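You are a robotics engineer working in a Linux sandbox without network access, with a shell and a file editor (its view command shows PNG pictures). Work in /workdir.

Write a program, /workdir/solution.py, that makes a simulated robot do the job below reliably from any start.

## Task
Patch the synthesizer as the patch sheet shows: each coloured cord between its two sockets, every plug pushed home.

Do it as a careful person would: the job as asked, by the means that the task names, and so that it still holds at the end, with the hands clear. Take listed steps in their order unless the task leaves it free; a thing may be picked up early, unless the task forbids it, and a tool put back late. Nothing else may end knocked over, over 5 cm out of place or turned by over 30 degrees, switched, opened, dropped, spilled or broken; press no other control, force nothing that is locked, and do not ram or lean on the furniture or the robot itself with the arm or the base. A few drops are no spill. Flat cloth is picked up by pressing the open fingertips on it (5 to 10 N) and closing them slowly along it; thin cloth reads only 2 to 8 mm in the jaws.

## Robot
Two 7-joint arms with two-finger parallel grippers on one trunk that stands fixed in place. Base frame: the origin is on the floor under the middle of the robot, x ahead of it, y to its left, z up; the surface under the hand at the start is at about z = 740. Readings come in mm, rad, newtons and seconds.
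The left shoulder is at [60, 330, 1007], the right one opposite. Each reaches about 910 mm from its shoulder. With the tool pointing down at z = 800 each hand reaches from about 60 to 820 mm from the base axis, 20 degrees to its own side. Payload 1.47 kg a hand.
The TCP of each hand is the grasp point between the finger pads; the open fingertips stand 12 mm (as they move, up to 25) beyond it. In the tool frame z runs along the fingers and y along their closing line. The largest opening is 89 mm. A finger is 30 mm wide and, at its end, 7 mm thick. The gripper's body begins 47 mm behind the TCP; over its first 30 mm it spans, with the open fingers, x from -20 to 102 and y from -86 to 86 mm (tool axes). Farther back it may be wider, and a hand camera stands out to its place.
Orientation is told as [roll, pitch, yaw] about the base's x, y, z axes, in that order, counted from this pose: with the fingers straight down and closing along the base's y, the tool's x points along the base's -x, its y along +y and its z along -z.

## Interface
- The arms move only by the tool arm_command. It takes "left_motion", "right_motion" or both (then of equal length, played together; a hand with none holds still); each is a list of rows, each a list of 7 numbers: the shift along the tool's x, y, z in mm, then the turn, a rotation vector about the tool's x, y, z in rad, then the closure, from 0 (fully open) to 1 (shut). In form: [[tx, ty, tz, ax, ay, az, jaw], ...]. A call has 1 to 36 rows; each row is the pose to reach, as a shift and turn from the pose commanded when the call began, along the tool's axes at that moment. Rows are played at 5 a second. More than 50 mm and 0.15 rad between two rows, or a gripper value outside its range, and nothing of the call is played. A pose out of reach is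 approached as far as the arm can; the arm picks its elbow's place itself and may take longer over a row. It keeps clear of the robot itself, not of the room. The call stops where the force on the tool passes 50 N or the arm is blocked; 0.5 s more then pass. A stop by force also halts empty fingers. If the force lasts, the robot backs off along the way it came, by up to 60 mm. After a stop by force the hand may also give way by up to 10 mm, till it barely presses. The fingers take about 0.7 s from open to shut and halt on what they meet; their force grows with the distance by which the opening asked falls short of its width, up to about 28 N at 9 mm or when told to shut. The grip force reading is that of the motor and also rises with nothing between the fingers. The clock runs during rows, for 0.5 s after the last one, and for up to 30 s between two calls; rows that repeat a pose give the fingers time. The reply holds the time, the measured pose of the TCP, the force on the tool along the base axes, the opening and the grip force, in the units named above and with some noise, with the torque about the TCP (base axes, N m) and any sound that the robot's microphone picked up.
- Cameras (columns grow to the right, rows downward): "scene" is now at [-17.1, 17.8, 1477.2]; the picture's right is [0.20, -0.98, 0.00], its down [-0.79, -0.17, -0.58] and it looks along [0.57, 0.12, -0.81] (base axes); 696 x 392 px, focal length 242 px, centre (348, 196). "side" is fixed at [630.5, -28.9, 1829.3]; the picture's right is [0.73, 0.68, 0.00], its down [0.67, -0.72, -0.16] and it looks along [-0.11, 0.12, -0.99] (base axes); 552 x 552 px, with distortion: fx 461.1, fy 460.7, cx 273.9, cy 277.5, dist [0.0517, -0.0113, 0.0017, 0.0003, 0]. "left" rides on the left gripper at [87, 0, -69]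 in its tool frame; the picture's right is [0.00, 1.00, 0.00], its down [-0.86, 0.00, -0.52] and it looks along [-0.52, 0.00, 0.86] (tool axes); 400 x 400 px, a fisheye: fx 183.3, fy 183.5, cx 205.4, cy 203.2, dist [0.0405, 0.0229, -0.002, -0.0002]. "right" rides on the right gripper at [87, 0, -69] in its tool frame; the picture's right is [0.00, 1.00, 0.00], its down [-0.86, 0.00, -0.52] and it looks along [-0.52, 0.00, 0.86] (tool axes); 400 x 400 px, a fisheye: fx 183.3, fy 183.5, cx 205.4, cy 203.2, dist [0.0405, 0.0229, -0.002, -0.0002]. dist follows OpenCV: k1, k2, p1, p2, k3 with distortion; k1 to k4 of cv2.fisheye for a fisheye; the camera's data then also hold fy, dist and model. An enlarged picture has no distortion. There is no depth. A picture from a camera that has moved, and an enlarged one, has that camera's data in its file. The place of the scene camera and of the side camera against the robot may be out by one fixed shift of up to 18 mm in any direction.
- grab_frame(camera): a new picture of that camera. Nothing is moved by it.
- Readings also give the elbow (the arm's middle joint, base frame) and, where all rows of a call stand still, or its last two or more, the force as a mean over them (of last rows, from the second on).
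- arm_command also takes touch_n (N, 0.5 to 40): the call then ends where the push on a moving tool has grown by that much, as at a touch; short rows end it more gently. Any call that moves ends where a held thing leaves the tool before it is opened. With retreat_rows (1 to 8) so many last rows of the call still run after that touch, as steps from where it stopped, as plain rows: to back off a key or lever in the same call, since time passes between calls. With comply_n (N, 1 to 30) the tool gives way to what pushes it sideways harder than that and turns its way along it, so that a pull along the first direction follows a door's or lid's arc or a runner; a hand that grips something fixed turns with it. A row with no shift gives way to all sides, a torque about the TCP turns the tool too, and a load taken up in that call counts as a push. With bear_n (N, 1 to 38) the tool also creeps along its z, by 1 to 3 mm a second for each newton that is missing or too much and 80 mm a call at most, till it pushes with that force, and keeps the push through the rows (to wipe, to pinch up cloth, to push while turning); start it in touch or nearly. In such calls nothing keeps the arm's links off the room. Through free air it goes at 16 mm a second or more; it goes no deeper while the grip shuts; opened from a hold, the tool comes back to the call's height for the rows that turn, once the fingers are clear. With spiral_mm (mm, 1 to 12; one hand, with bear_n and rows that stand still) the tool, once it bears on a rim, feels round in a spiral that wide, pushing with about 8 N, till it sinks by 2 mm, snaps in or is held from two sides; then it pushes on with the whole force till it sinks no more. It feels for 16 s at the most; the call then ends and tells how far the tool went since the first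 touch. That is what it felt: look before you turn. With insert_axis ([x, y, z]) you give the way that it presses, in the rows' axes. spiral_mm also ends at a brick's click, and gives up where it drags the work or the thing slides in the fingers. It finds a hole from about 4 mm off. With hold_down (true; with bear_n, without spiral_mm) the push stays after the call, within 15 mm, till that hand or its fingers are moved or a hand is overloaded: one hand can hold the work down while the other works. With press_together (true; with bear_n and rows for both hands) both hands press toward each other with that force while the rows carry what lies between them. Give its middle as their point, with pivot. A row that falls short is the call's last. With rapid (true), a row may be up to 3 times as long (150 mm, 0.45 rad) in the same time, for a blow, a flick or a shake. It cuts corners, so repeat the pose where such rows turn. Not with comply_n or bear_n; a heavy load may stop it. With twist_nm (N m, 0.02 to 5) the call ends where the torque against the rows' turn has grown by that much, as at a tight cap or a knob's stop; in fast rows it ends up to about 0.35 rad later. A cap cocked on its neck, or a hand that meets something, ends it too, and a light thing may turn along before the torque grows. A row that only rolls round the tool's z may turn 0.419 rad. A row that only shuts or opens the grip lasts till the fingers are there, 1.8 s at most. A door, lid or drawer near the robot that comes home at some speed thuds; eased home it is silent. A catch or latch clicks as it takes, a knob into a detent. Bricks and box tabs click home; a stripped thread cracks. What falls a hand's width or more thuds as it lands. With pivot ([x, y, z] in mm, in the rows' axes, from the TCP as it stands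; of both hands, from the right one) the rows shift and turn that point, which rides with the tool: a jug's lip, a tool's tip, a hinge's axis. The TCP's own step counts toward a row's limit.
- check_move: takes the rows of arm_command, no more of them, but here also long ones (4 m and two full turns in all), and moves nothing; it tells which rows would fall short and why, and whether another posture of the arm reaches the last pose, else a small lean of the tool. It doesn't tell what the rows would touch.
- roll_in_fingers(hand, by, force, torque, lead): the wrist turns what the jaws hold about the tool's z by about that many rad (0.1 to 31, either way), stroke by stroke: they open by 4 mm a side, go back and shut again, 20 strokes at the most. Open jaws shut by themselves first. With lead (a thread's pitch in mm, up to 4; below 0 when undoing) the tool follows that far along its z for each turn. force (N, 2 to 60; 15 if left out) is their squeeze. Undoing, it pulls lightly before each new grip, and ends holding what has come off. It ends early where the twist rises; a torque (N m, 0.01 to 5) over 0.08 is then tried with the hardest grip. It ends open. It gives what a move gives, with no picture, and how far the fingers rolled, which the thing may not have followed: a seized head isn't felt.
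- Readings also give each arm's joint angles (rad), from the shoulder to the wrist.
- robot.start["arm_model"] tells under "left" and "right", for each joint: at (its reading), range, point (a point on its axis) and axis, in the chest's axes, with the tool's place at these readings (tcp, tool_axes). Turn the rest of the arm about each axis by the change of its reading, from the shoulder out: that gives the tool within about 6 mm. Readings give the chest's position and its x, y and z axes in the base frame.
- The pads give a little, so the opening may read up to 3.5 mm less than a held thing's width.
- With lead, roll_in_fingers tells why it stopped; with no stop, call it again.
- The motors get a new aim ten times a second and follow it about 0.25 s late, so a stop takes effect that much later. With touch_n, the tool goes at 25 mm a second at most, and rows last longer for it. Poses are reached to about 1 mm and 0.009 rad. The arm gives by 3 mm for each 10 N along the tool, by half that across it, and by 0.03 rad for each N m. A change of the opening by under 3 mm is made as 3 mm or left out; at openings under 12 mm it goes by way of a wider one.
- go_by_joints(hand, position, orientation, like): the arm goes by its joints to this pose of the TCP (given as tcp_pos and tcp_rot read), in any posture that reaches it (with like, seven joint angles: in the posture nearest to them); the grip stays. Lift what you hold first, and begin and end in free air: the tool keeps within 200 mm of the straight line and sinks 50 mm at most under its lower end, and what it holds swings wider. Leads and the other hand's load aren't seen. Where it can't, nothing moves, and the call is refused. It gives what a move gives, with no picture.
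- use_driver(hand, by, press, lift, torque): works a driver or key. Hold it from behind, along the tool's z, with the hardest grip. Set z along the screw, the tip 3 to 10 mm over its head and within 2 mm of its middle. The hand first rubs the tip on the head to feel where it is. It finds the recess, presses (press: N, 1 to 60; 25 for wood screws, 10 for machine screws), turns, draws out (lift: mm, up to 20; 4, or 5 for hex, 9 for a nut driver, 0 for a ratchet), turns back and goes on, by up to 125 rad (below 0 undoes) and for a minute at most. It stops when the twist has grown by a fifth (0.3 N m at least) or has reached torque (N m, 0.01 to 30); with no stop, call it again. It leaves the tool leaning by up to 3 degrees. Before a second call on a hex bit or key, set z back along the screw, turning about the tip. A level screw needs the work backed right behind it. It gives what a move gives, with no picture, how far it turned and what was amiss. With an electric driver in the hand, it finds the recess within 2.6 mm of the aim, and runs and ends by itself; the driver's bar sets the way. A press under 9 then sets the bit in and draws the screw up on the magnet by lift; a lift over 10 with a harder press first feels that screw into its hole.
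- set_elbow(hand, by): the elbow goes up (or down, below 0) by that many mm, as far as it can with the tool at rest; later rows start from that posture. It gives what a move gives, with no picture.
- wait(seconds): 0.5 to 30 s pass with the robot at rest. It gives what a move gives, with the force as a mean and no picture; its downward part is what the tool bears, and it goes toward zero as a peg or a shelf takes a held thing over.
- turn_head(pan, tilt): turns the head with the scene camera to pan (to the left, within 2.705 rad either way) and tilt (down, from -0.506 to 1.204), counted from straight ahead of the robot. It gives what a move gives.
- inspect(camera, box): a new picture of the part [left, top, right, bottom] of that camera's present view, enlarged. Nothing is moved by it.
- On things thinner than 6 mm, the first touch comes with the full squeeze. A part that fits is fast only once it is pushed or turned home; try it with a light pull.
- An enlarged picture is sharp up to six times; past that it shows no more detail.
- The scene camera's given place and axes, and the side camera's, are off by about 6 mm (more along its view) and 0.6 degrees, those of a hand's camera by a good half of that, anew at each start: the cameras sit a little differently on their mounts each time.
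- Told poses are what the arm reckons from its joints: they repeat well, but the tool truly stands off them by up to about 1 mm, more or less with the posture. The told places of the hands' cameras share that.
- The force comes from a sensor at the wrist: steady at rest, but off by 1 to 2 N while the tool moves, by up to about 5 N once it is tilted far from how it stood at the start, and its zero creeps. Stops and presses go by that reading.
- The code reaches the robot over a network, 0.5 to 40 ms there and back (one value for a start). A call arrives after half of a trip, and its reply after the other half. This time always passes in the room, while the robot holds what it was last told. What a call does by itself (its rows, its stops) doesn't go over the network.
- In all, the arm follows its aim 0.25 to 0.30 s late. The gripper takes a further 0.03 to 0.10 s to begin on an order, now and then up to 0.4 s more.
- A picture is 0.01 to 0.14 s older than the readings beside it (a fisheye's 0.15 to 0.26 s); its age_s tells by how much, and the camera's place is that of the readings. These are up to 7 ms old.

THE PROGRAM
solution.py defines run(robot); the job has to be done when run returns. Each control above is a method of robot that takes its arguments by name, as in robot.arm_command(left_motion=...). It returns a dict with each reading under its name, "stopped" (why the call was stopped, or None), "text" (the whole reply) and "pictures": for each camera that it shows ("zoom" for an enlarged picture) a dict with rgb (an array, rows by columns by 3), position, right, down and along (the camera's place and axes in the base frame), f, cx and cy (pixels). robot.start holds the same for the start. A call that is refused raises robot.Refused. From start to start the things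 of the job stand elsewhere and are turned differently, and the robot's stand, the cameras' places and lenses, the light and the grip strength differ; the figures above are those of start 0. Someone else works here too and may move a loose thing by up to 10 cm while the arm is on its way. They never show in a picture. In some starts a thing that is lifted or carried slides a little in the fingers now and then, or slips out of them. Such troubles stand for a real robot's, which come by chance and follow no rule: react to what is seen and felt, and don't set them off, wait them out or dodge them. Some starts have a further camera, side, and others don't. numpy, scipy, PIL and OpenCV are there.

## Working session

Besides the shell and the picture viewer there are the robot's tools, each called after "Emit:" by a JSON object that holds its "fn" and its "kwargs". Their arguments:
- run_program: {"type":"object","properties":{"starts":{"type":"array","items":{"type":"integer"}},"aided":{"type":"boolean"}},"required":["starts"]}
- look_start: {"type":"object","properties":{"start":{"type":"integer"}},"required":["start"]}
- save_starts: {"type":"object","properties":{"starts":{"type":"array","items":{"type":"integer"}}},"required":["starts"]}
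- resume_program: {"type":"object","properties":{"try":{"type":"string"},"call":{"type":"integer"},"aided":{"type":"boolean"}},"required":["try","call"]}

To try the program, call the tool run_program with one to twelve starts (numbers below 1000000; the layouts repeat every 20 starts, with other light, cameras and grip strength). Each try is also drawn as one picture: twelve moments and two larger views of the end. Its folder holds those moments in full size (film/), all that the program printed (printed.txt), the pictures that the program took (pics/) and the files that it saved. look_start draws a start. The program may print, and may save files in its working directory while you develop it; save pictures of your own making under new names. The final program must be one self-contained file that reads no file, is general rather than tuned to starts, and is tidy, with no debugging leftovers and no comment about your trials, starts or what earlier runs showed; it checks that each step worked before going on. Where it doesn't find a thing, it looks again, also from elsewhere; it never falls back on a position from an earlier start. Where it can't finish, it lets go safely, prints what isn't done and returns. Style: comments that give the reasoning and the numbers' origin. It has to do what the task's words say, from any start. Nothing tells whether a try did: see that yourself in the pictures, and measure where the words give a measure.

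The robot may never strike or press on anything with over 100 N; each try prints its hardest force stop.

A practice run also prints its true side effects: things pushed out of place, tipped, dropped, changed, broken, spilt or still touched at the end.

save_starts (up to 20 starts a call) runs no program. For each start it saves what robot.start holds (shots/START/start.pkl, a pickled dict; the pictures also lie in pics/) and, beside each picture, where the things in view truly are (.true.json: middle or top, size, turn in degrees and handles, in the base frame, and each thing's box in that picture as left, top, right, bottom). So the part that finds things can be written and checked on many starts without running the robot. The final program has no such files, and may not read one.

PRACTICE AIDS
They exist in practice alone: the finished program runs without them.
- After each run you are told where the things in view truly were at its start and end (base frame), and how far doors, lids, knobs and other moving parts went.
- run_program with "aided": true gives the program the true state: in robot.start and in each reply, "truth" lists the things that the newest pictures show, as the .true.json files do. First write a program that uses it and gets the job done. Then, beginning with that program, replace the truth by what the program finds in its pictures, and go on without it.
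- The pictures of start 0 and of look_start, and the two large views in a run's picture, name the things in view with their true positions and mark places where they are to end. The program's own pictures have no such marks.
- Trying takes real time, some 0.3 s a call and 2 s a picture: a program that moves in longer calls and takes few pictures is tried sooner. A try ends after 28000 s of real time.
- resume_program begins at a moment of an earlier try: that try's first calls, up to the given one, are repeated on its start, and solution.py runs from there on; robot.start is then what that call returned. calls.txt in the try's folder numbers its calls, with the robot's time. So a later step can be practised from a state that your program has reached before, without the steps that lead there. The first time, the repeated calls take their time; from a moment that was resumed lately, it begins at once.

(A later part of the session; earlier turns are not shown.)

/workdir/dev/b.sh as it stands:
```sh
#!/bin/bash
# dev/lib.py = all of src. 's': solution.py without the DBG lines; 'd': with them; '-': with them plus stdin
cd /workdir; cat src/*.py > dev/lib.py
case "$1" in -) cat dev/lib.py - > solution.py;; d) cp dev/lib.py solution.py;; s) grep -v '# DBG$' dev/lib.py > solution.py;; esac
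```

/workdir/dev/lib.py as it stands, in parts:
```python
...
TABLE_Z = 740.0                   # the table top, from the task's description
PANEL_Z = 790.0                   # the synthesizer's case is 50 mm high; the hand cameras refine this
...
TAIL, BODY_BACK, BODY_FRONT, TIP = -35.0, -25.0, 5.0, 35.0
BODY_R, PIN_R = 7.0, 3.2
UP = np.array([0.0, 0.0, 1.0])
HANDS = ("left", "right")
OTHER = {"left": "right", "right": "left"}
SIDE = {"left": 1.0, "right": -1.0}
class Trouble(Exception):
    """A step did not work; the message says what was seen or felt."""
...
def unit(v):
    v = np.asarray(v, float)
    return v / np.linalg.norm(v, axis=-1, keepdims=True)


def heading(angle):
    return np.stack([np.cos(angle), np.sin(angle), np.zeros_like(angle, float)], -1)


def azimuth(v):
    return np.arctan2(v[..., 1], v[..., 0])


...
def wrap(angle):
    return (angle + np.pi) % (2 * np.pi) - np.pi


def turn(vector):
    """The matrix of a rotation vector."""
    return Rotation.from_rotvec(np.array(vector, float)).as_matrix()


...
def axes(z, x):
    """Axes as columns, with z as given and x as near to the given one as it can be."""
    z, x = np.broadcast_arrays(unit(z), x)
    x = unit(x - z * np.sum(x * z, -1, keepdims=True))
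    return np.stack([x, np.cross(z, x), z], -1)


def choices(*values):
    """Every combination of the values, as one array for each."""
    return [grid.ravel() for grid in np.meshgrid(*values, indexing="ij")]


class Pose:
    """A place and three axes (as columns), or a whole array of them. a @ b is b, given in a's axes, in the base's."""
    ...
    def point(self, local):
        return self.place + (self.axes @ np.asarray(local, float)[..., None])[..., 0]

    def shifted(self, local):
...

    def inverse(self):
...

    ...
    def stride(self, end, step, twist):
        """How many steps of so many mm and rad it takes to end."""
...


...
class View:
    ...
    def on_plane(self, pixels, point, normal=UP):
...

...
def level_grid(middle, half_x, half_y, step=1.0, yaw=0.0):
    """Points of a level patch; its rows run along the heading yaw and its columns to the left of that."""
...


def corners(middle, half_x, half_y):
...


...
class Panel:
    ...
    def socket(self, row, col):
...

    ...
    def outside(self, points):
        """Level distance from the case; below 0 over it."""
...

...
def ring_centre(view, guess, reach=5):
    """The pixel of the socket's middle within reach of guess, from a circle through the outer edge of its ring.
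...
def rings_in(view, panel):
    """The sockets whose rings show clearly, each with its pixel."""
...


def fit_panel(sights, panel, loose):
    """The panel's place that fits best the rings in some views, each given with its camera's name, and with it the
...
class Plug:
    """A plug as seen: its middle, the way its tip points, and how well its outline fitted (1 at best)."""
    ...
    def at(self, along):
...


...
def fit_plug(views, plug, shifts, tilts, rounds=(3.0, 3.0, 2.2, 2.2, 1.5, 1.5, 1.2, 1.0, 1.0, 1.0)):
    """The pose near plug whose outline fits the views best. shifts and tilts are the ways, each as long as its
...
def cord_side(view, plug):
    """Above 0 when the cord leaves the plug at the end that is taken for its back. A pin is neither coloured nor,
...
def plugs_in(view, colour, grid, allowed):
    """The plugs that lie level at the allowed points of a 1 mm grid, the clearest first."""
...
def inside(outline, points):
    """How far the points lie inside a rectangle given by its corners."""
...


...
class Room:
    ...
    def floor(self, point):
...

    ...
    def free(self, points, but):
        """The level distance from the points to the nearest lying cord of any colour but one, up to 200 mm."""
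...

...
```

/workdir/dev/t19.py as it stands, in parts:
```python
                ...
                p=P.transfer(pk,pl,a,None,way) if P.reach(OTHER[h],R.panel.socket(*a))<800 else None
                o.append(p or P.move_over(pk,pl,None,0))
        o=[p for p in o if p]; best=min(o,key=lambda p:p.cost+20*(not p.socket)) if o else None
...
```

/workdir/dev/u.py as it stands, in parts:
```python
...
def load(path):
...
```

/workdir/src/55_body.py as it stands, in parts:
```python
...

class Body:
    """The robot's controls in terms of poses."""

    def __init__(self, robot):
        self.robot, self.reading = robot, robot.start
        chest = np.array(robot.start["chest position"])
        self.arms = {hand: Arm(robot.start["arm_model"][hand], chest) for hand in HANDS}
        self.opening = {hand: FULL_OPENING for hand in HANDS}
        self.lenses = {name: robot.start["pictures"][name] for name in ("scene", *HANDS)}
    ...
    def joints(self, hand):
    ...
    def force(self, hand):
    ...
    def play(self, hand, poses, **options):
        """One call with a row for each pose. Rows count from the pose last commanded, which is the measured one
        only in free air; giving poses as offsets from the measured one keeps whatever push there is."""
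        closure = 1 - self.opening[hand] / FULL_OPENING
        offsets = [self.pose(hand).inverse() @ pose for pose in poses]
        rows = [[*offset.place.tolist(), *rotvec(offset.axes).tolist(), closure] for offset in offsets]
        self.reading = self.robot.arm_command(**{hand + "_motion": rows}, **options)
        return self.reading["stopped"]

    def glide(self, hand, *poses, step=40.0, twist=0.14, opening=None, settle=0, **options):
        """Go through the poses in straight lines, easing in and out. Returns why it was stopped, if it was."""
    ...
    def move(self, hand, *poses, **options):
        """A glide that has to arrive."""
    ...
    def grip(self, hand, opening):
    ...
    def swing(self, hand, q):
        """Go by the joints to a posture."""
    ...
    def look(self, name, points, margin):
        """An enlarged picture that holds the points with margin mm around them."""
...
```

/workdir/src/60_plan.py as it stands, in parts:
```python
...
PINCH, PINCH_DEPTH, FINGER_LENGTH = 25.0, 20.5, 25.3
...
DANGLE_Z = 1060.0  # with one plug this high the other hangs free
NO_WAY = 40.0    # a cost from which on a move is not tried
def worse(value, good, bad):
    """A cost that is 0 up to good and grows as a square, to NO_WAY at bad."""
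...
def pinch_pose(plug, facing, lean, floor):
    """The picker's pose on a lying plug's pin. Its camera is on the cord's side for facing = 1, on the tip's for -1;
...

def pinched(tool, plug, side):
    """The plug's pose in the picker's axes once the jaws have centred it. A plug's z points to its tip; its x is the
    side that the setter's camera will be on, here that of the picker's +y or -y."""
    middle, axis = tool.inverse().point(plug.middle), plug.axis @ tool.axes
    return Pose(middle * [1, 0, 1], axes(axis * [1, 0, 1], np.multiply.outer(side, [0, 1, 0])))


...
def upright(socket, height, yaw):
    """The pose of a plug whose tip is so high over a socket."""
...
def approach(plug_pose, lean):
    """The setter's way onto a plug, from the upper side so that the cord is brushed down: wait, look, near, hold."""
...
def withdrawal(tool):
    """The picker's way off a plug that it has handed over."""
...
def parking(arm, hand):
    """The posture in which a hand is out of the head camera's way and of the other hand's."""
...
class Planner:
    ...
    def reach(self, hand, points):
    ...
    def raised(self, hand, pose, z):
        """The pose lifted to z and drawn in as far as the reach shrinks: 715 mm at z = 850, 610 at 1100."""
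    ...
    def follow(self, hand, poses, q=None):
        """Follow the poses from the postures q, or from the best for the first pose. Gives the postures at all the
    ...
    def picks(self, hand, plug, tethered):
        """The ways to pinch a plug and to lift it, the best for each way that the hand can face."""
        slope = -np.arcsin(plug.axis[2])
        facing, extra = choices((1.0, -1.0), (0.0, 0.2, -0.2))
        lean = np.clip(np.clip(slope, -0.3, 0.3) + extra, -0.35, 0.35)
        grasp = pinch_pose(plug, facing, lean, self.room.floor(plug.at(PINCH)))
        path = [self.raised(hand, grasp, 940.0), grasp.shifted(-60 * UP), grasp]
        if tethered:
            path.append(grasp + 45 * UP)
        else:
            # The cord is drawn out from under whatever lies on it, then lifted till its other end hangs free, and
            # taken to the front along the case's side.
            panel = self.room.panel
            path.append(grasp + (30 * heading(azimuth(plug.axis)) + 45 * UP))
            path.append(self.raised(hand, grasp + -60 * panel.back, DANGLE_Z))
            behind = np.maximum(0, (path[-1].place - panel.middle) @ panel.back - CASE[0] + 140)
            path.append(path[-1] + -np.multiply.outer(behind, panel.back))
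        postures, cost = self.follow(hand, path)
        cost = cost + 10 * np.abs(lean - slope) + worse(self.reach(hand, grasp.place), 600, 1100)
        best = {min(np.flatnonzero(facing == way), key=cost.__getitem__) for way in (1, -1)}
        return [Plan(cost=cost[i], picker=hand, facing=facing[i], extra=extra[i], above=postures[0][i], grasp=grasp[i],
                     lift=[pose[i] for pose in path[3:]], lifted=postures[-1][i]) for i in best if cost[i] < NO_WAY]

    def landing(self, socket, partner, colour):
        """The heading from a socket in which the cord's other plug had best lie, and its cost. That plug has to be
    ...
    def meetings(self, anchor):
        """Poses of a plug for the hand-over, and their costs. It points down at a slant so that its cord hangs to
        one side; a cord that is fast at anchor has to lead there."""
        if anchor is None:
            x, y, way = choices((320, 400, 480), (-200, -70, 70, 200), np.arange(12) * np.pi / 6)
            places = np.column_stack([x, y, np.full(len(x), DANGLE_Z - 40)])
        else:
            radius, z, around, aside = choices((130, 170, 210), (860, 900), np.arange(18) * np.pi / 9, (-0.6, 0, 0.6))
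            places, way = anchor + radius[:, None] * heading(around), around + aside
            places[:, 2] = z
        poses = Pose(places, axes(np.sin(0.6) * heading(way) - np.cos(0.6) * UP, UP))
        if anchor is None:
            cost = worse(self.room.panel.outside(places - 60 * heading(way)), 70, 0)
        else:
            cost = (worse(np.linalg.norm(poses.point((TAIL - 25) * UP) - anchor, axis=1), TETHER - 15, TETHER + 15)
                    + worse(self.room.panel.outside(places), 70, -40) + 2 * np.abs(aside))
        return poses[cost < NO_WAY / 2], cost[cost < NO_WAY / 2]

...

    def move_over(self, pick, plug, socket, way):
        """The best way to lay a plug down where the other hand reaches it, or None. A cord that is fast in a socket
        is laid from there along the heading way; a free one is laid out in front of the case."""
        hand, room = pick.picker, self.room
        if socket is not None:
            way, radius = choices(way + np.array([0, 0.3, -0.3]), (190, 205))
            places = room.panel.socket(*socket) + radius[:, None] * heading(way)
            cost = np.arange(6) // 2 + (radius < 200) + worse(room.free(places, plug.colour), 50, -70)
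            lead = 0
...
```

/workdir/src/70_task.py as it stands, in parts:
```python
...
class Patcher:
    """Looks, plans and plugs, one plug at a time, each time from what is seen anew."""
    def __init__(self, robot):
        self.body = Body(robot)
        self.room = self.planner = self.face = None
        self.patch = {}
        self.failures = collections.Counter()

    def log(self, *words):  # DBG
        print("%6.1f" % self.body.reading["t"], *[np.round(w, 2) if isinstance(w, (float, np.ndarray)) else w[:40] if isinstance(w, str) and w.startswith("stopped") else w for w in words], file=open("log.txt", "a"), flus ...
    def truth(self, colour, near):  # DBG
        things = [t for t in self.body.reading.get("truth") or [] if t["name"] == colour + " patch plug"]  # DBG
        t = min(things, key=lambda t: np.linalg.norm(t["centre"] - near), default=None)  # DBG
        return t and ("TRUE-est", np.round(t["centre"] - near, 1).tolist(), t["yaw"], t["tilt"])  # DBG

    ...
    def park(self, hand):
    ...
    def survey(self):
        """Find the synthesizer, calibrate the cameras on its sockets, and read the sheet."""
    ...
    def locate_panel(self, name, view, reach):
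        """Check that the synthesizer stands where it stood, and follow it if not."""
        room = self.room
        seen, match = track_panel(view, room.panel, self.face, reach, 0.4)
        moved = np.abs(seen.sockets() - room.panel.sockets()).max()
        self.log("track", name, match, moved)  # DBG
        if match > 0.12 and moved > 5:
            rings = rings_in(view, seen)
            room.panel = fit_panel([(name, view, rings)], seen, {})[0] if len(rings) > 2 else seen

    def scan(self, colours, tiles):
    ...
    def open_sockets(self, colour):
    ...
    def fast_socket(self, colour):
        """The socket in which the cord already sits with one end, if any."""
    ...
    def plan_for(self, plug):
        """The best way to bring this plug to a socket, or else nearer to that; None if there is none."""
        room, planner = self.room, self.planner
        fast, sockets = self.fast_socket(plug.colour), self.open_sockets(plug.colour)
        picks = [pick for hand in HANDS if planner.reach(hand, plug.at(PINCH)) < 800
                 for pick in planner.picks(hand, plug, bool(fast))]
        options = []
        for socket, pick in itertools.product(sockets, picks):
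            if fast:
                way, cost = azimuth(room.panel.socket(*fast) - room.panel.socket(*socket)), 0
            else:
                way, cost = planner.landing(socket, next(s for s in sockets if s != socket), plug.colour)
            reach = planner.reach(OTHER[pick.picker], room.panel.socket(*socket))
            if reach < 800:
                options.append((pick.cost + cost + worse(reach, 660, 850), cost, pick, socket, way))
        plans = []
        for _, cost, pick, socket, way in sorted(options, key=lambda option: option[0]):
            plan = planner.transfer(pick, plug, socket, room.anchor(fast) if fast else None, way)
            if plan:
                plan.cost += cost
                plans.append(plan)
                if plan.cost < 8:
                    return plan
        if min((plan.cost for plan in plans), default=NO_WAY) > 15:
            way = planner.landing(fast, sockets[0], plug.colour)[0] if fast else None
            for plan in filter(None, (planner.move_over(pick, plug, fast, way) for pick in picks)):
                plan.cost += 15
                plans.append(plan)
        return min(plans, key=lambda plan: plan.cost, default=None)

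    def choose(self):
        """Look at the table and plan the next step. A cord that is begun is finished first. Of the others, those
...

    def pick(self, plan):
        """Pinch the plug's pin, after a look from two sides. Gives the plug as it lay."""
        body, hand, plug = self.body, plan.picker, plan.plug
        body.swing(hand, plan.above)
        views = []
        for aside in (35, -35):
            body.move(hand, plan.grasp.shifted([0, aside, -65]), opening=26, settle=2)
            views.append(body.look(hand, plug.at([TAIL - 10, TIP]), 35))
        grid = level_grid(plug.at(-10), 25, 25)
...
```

View /workdir/dev/a.png

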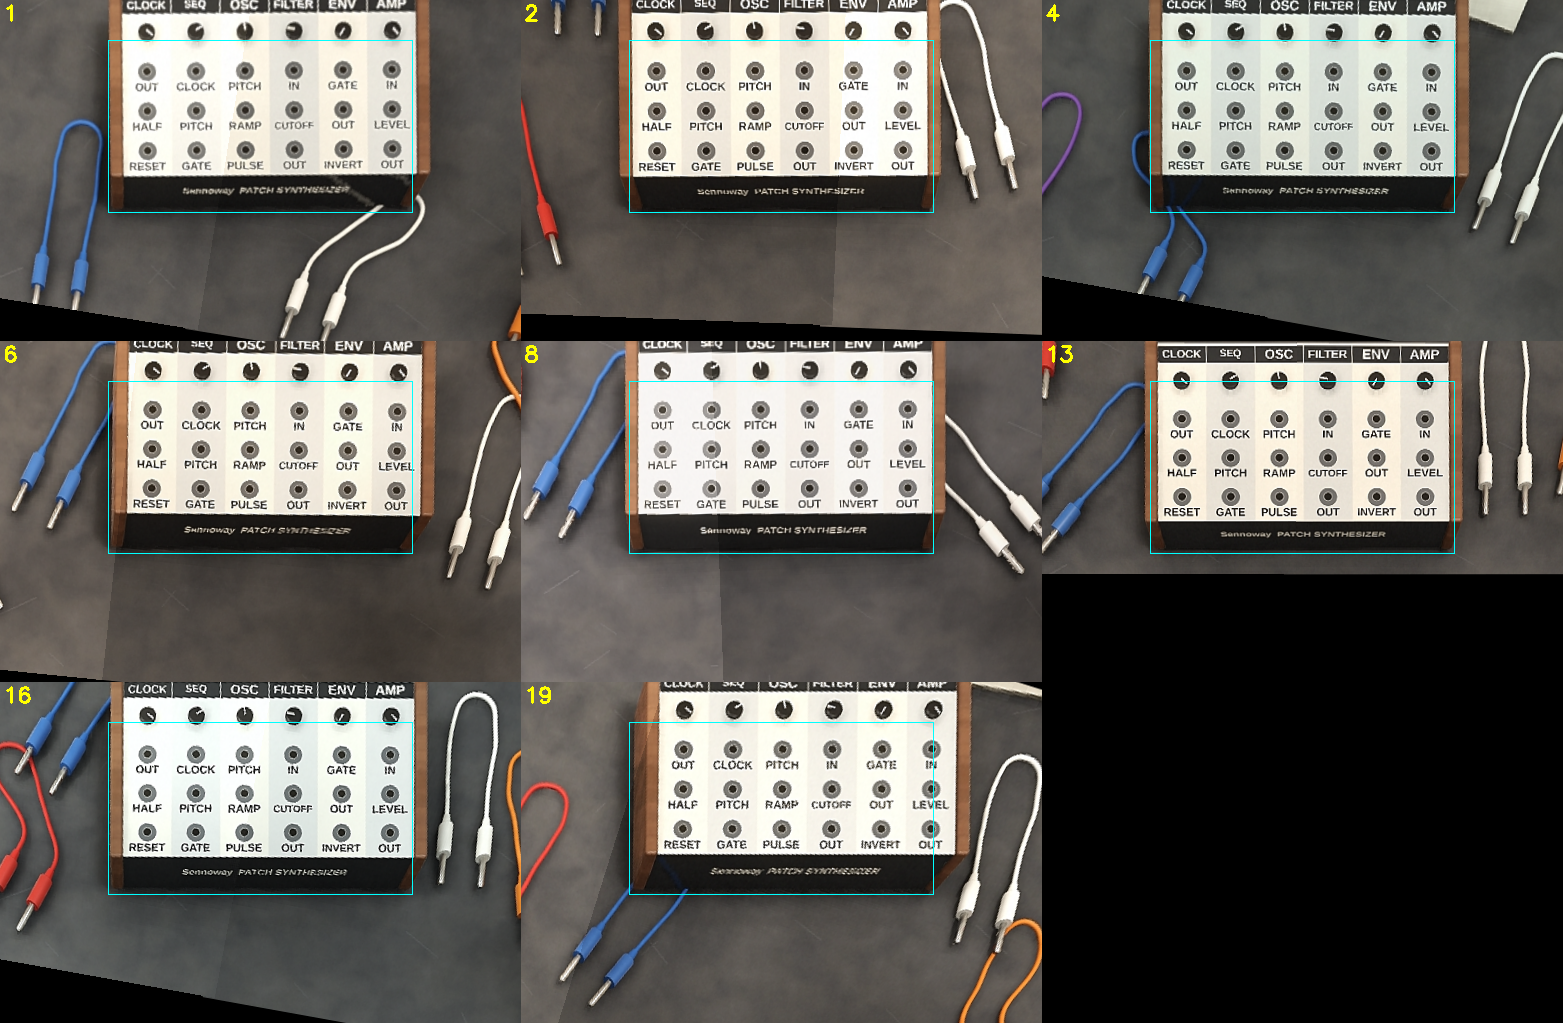

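```bash
cd /workdir
python3 - <<'E'
p='/workdir/src/60_plan.py'; s=open(p).read()
s=s.replace('''def pinched(tool, plug, side):''','''def viewpoints(grasp, facing):
    """Two poses from which the picker's camera looks steeply down on the plug's body, past its own fingers."""
    return [grasp.shifted(np.multiply.outer(facing - 1, [35, 0, 0]) + [0, aside, -65]) for aside in (35, -35)]


def pinched(tool, plug, side):''')
s=s.replace('''        path = [self.raised(hand, grasp, 940.0), grasp.shifted(-60 * UP), grasp]
''','''        path = [self.raised(hand, grasp, 940.0), *viewpoints(grasp, facing), grasp]
''').replace("path[3:]], lifted","path[4:]], lifted")
s=s.replace("cost = cost + 10 * np.abs(lean - slope) + worse","cost = cost + 10 * np.abs(lean - slope) + (facing < 0) + worse")
s=s.replace('''        if anchor is None:
            cost = worse(self.room.panel.outside(places - 60 * heading(way)), 70, 0)
''','''        if anchor is None:  # should it slip, the cord has to fall on the table
            hanging = places - 60 * heading(way)
            cost = worse(self.room.panel.outside(hanging), 90, -30) + worse(inside(self.room.table, hanging), 150, -30)
''').replace("choices((320, 400, 480), (-200, -70, 70, 200)","choices((320, 380, 440, 500), (-220, -75, 75, 220)")
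i=s.index('    def move_over(')
s=s[:i]+'''    def laying(self, hand, start, q, held, colour, socket, way):
        """The best way from the pose start to lay a held plug down, as poses, and its cost. A cord that is fast in
        a socket is laid from there toward the heading way; a free one is laid out in front of the case, toward the
        other hand."""
        room = self.room
        if socket is not None:
            aside, radius = choices((0, 0.3, -0.3, 0.6, -0.6), (190, 205))
            way = way + aside
            places = room.panel.socket(*socket) + radius[:, None] * heading(way)
            cost = (5 * np.abs(aside) + (radius < 200) + worse(room.free(places, colour), 50, -70)
                    + worse(room.panel.outside(places), 70, -10))
        else:
            x, y, way = choices(np.arange(280, 561, 40), (-180, -90, 0, 90), -np.pi / 2 + np.arange(-3, 4) * 0.3)
            places, way = np.column_stack([x, y * SIDE[hand], x * 0]), way * SIDE[hand]
            line = places - np.multiply.outer(np.arange(-40, 380, 30), heading(way))
            cost = (worse(self.reach(OTHER[hand], places), 540, 760) + worse(room.free(line, colour).min(0), 40, -90)
                    + worse(inside(room.table, line).min(0), 70, 0) + worse(room.panel.outside(line).min(0), 70, 0))
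        # The plug comes down as flat as the hand allows: a setter, whose z is the plug's, slants at 0.8 rad.
        slant = 0.8 * (held.z[2] > 0.7)
        lying = axes(np.cos(slant) * heading(way) - np.sin(slant) * UP, UP)
        lying = Pose(places * [1, 1, 0] + (TABLE_Z + BODY_R + 1 + TIP * np.sin(slant)) * UP, lying)
        down = min((lying @ Pose(0 * UP, turn(roll * UP)) @ held.inverse() for roll in np.arange(4) * np.pi / 2),
                   key=lambda tool: tool.z[0, 2] - 0.1 * tool.x[0, 2])
        corner = down.place[:, 2] + FINGER_LENGTH * down.z[:, 2] - 15 * np.abs(down.x[:, 2])
        down = down + np.multiply.outer(np.maximum(0, TABLE_Z + 1.2 - corner), UP)
        path = [down + 70 * UP, down]
        if socket is None:
            path.insert(0, down + (-270 * heading(way) + (DANGLE_Z - TABLE_Z - 30) * UP))
        cost = cost + self.follow(hand, [start, *path], q)[1]
        return [pose[cost.argmin()] for pose in path], cost.min()


'''
open(p,'w').write(s)

p='/workdir/src/55_body.py'; s=open(p).read()
s=s.replace('''        self.reading = self.robot.arm_command(**{hand + "_motion": rows}, **options)
''','''        self.reading = self.robot.arm_command(**{hand + "_motion": rows}, **options)
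        if "heard" in self.reading["text"] or np.linalg.norm(self.force(hand)) > 8 and not options: log(self, "   note", hand, self.force(hand), re.findall("heard.*", self.reading["text"]))  # DBG
''').replace('''class Body:''','''def log(body, *words):  # DBG
    print("%6.1f" % body.reading["t"], *[np.round(w, 2) if isinstance(w, (float, np.ndarray)) else w[:17] if isinstance(w, str) and w.startswith("stopped") else w for w in words], file=open("log.txt", "a"), flush=True)  # DBG
class Body:''')
open(p,'w').write(s)

p='/workdir/src/70_task.py'; s=open(p).read()
i=s.index('        print("%6.1f"'); j=s.index('    def truth')
s=s[:i]+'        log(self.body, *words)  # DBG\n'+s[j:]
s=s.replace('''        self.failures = collections.Counter()
''','''        self.failures = collections.Counter()
        self.load = None  # the hand that holds a plug, its colour and its pose in the tool's axes
''')
s=s.replace('''        if match > 0.12 and moved > 5:
            rings = rings_in(view, seen)
            room.panel = fit_panel([(name, view, rings)], seen, {})[0] if len(rings) > 2 else seen
''','''        if match > 0.12:
            rings = rings_in(view, seen)
            if len(rings) >= 5:
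                room.panel = fit_panel([(name, view, rings)], seen, {})[0]
            elif moved > 9:  # the tracking itself is good to 6 mm at the outer sockets
                room.panel = seen
''')
s=s.replace('''            for plan in filter(None, (planner.move_over(pick, plug, fast, way) for pick in picks)):
                plan.cost += 15
                plans.append(plan)
''','''            for pick in picks:
                path, cost = planner.laying(pick.picker, pick.lift[-1], pick.lifted, pinched(pick.grasp, plug, 1.0),
                                            plug.colour, fast, way)
                if cost < NO_WAY:
                    plans.append(Plan(**{**vars(pick), "cost": pick.cost + cost + 15}, plug=plug, socket=None, lay=path))
''')
i=s.index('    def pick(self'); 
s=s[:i]+'''    def examine(self, plan):
        """The plan's plug as the picker's camera sees it from two sides."""
        body, hand, plug = self.body, plan.picker, plan.plug
        if body.pose(hand).stride(plan.grasp, 150, 0.6) > 1:
            body.swing(hand, plan.above)
        views = []
        for pose in viewpoints(plan.grasp, plan.facing):
            body.move(hand, pose, opening=PIN_OPENING, settle=2)
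            views.append(body.look(hand, plug.at([TAIL - 20, TIP]), 35))
        grid = level_grid(plug.at(-10), 40, 40)
        near = [seen for view in views for seen in plugs_in(view, plug.colour, grid, True)]
        if not near:
            raise Trouble(f"the {plug.colour} plug is no longer where it lay")
        plug = min(near, key=lambda seen: np.linalg.norm(seen.at(-10) - plug.at(-10)) - 20 * cord_side(views[0], seen))
        across = unit(np.cross(UP, plug.axis))
        plug = fit_plug(views, plug, [2 * plug.axis, 2 * across, 5 * UP], [0.06 * across, 0.2 * UP])
        self.log("examine", plug.middle, plug.axis, plug.score, "moved", plug.middle - plan.plug.middle, self.truth(plug.colour, plug.middle))  # DBG
        if plug.score < 0.55:
            raise Trouble(f"the {plug.colour} plug is not seen clearly")
        return plug

    def pick(self, plan, plug):
        """Pinch the plug's pin."""
        body, hand = self.body, plan.picker
        lean = np.clip(np.clip(-np.arcsin(plug.axis[2]), -0.3, 0.3) + plan.extra, -0.35, 0.35)
        grasp = pinch_pose(plug, plan.facing, lean, self.room.floor(plug.at(PINCH)))
        body.move(hand, grasp.shifted(-18 * UP), step=20, settle=1)
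        stopped = body.glide(hand, grasp, step=4, touch_n=4)
        self.log("down", stopped, body.pose(hand).place - grasp.place, body.force(hand))  # DBG
        if body.pose(hand).stride(grasp, 4, 0.05) > 1:
            raise Trouble(f"the fingers met something beside the {plug.colour} plug")
        width = body.grip(hand, 0)
        self.log("pinch", width, body.force(hand))  # DBG
        if not 2 * PIN_R - 1.5 < width < 2 * PIN_R + 1:
            raise Trouble(f"the fingers closed to {width:.1f} mm, which is not the {plug.colour} plug's pin")
        self.load = hand, plug.colour, pinched(body.pose(hand), plug, plan.side if plan.socket else 1.0)

    def hand_over(self, plan):
        """Offer the plug, and take it by the body with the other hand."""
        body, (picker, colour, held) = self.body, self.load
        setter = OTHER[picker]
        body.move(picker, *plan.lift, plan.meeting @ held.inverse(), step=30)
        self.log("offered", body.width(picker), body.force(picker), body.joints(picker))  # DBG
        body.swing(setter, plan.wait)
        pose = body.pose(picker) @ held
        body.move(setter, *approach(pose, plan.lean)[:2], opening=40, step=25, settle=2)
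        view = body.look(setter, pose.point(np.outer([TAIL, TIP], UP)), 22)
        # The picker's jaws leave the plug free only in their own plane, which this camera faces.
        seen = fit_plug([view], Plug(colour, pose.place, pose.z), [3 * pose.y, 4 * pose.z], [0.1 * pose.y])
        self.log("offer seen", (seen.middle - pose.place) @ pose.axes, seen.axis @ pose.axes, seen.score, self.truth(colour, seen.middle))  # DBG
        if seen.score < 0.35:
            raise Trouble(f"the {colour} plug is not seen in the {picker} hand")
        pose = Pose(seen.middle, axes(seen.axis, pose.x))
        body.move(setter, *approach(pose, plan.lean)[2:], step=12, settle=1)
        width = body.grip(setter, 0)
        self.log("grip", width, body.force(setter), body.force(picker))  # DBG
        if not 2 * BODY_R - 2 < width < 2 * BODY_R + 1:
            raise Trouble(f"the fingers closed to {width:.1f} mm, which is not the {colour} plug's body")
        held = body.pose(setter).inverse() @ pose
        self.load = setter, colour, Pose(held.place * [1, 0, 1], axes(held.z * [1, 0, 1], held.x * [1, 0, 1]))
        body.grip(picker, PIN_OPENING)
        body.move(picker, *withdrawal(body.pose(picker)))
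        self.park(picker)

    def insert(self, plan):
        """Carry the plug to its socket, feel it into the hole and push it home."""
        body, room, (hand, colour, held) = self.body, self.room, self.load

        def over(place, height):
            return upright(place, height, plan.yaw) @ held.inverse()

        def depth():
            return PANEL_Z - (body.pose(hand) @ held).point(TIP * UP)[2]

        body.move(hand, plan.via @ held.inverse(), step=30)
        body.move(hand, over(room.panel.socket(*plan.socket), plan.height), step=20, settle=2)
        self.log("hover", body.width(hand), body.force(hand), body.joints(hand))  # DBG
        self.locate_panel(hand, body.look(hand, room.panel.socket(*plan.socket), 90), 120)
        place = room.panel.socket(*plan.socket)
        body.move(hand, over(place, plan.height), over(place, 16), step=15, settle=2)
        view = body.look(hand, [place, place + 50 * UP], 16)
        ring = ring_centre(view, place, 7)
        self.log("ring", ring if ring is None else (view.on_plane(ring, place) - place) @ body.pose(hand).axes)  # DBG
        if ring is not None:
            place = view.on_plane(ring, place)
        # The jaws centre the plug along y, so whatever error is left lies along x.
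        clear = 7
        for aside in (0, 1.6, -1.6, 3.2, -3.2, 4.8, -4.8):
            aim = place + aside * heading(plan.yaw)
            body.move(hand, over(aim, clear), step=6, settle=2)
            if not aside: body.look(hand, [place, place + 40 * UP], 14); self.log("aligned", body.force(hand), body.pose(hand).place - over(place, clear).place, np.degrees(plan.yaw), self.truth(colour, (body.pose(hand) @ held).place))  # DBG
            stopped = body.glide(hand, over(aim, -10), step=2, touch_n=3)
            self.log("feel", aside, stopped, depth(), body.force(hand))  # DBG
            if depth() > 6:
                break
            clear = 4 - depth()
            body.glide(hand, body.pose(hand) + 4 * UP)
        else:
            body.glide(hand, over(place, 60))
            raise Trouble(f"the {colour} plug did not find its socket")
        # The arm gives by 3 mm for each 10 N, so the push aims 9 mm beyond home.
        for _ in range(3):
            stopped = body.glide(hand, over(aim, -39), step=2.5, touch_n=32)
            self.log("push", stopped, depth(), body.force(hand))  # DBG
            if "snap" in body.reading["text"]:
                break
        else:
            print("NO SNAP", colour)
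        body.glide(hand, body.pose(hand) + 0.28 * body.force(hand)[2] * UP)
        self.log("in", depth(), body.force(hand), self.truth(colour, place + 5 * UP))  # DBG
        room.plugged[plan.socket] = colour
        self.let_go(hand)

    def lay(self, *path):
        """Lay the held plug down at the end of the path."""
        body, hand = self.body, self.load[0]
        body.move(hand, *path[:-1], step=30)
        body.glide(hand, path[-1], step=5, touch_n=4)
        self.let_go(hand)

    def let_go(self, hand):
        """Open, go straight off whatever the hand is at, then up and away."""
        body = self.body
        if self.load and self.load[0] == hand:
            self.load = None
        if body.opening[hand] < PIN_OPENING:
            body.grip(hand, PIN_OPENING)
        if np.abs(body.joints(hand) - parking(body.arms[hand], hand)).max() > 0.3:
            clear = body.pose(hand).shifted(-60 * UP)
            body.glide(hand, clear, self.planner.raised(hand, clear, max(1000.0, clear.place[2])), step=30)
            self.park(hand)

    def recover(self):
        """After a trouble: the empty hands go away, and a plug that is still held is laid on the table."""
        body = self.body
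        if self.load and body.width(self.load[0]) < 3:
            self.load = None
        for hand in sorted(HANDS, key=lambda hand: body.pose(hand).z[2]):
            if not self.load or hand != self.load[0]:
                self.let_go(hand)
        if self.load:
            hand, colour, held = self.load
            fast = self.fast_socket(colour)
            way = self.planner.landing(fast, self.open_sockets(colour)[0], colour)[0] if fast else None
            self.lay(*self.planner.laying(hand, body.pose(hand), body.joints(hand), held, colour, fast, way)[0])

    def step(self):
        """Bring one plug to its socket, or nearer to that."""
        plan = self.choose()
        self.failures[plan.plug.colour] += 1
        for _ in range(2):
            self.log("PLAN", plan.plug.colour, plan.socket, plan.picker, "c%.1f f%d" % (plan.cost, plan.facing), *((plan.meeting.place, np.degrees(azimuth(plan.meeting.z)), plan.side, plan.lean, np.degrees(wrap(plan.yaw)), plan.height) if plan.socket else ()))  # DBG
            plug = self.examine(plan)
            if np.linalg.norm(plug.at([TAIL, TIP]) - plan.plug.at([TAIL, TIP]), axis=1).max() < 15:
                break
            picker, plan = plan.picker, self.plan_for(plug)
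            if not plan:
                raise Trouble(f"the {plug.colour} plug lies where no hand can take it")
            if plan.picker != picker:
                self.let_go(picker)
        else:
            raise Trouble(f"the {plug.colour} plug is seen differently each time")
        self.pick(plan, plug)
        if plan.socket:
            self.hand_over(plan)
            self.insert(plan)
        else:
            self.lay(*plan.lift, *plan.lay)
        self.failures[plug.colour] -= 1

    def work(self):
        self.survey()
        for _ in range(LIMIT):
            if not any(self.open_sockets(colour) for colour in self.patch):
                break
            try:
                self.step()
            except Trouble as trouble:
                print("Trying again:", trouble)
                self.log("TROUBLE", str(trouble))  # DBG
                self.body.look("scene", self.room.panel.middle + -100 * heading(0.0), 400)  # DBG
                self.recover()
        self.body.look("scene", corners(self.room.panel.middle, 150, 200), 20)  # DBG
        print("open:", {c: self.open_sockets(c) for c in self.patch if self.open_sockets(c)})  # DBG


LIMIT = 22
PIN_OPENING = 26.0


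def run(robot):
    try:
        Patcher(robot).work()
    except Trouble as trouble:
        print("Not done:", trouble)
'''
open(p,'w').write(s)
E
dev/b.sh d && python3 -c "import solution"; cd dev; sed -i 's/o.append(p or P.move_over(pk,pl,None,0))/o.append(p); lp,lc=P.laying(h,pk.lift[-1],pk.lifted,pinched(pk.grasp,pl,1.),pl.colour,None,0); print("    lay",h,pk.facing,lc,lp[-1].place,lp[-1].z)/' t19.py; timeout 40 python3 t19.py 9 | head -12
```

```text
L 9 (649, -69, -0.14)
    lay right 1.0 0.03212907776319446 [480.  205.  768.5] [ 0. -0. -1.]
    lay right -1.0 1.0039627906276354 [352.61 203.88 768.5 ] [ 0.  0. -1.]
  w way110 c2.4 | r c24.7 f1 x0.0 H[ 380.  -75. 1020.] th-120 s-1 lean0.15 yaw-80 | l c6.3 f1 x0.0 H[532.  40. 900.] th146 s1 lean-0.15 yaw-180 5s
    lay left 1.0 0.010512060443599454 [ 472.61 -113.88  768.5 ] [-0.  0. -1.]
    lay left -1.0 7.160284956030114 [ 353.82 -199.99  769.98] [-0.06 -0.19 -0.98]
  r way170 c0.8 | l c2.5 f1 x0.0 H[ 380.   75. 1020.] th120 s1 lean0.00 yaw20 | l c3.3 f1 x0.0 H[629. 167. 860.] th100 s-1 lean0.00 yaw-20 8s
    lay right 1.0 0.07949057393571726 [385.88 -69.37 768.5 ] [ 0.  0. -1.]
  y way170 c0.0 | r c3.1 f1 x0.0 H[ 380.  -75. 1020.] th-120 s-1 lean0.00 yaw-40 | l c2.9 f1 x0.0 H[492. 114. 860.] th140 s-1 lean0.00 yaw-20 7s
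    lay left 1.0 0.00616686191858151 [ 473.82 -109.99  769.98] [-0.06 -0.19 -0.98]
    lay left -1.0 1.94728649778641 [ 352.61 -203.88  768.5 ] [-0.  0. -1.]
  b way170 c0.0 | l c15.9 f-1 x0.0 H[ 500.   75. 1020.] th-30 s-1 lean0.00 yaw-40 | l c2.6 f1 x0.0 H[516.  43. 860.] th140 s-1 lean0.00 yaw0 8s
Traceback (most recent call last):
  File "/workdir/dev/t19.py", line 32, in <module>
    print(' ',pl.colour[0],'way%.0f c%.1f |'%(np.degrees(way),c),show(best,P),'|',show(b2,P),'%.0fs'%(time.time()-t),flush=True)
    ~~~~~^^^^^^^^^^^^^^^^^^^^^^^^^^^^^^^^^^^^^^^^^^^^^^^^^^^^^^^^^^^^^^^^^^^^^^^^^^^^^^^^^^^^^^^^^^^^^^^^^^^^^^^^^^^^^^^^^^^^^^^
BrokenPipeError: [Errno 32] Broken pipe
Exception ignored on flushing sys.stdout:
BrokenPipeError: [Errno 32] Broken pipe
```

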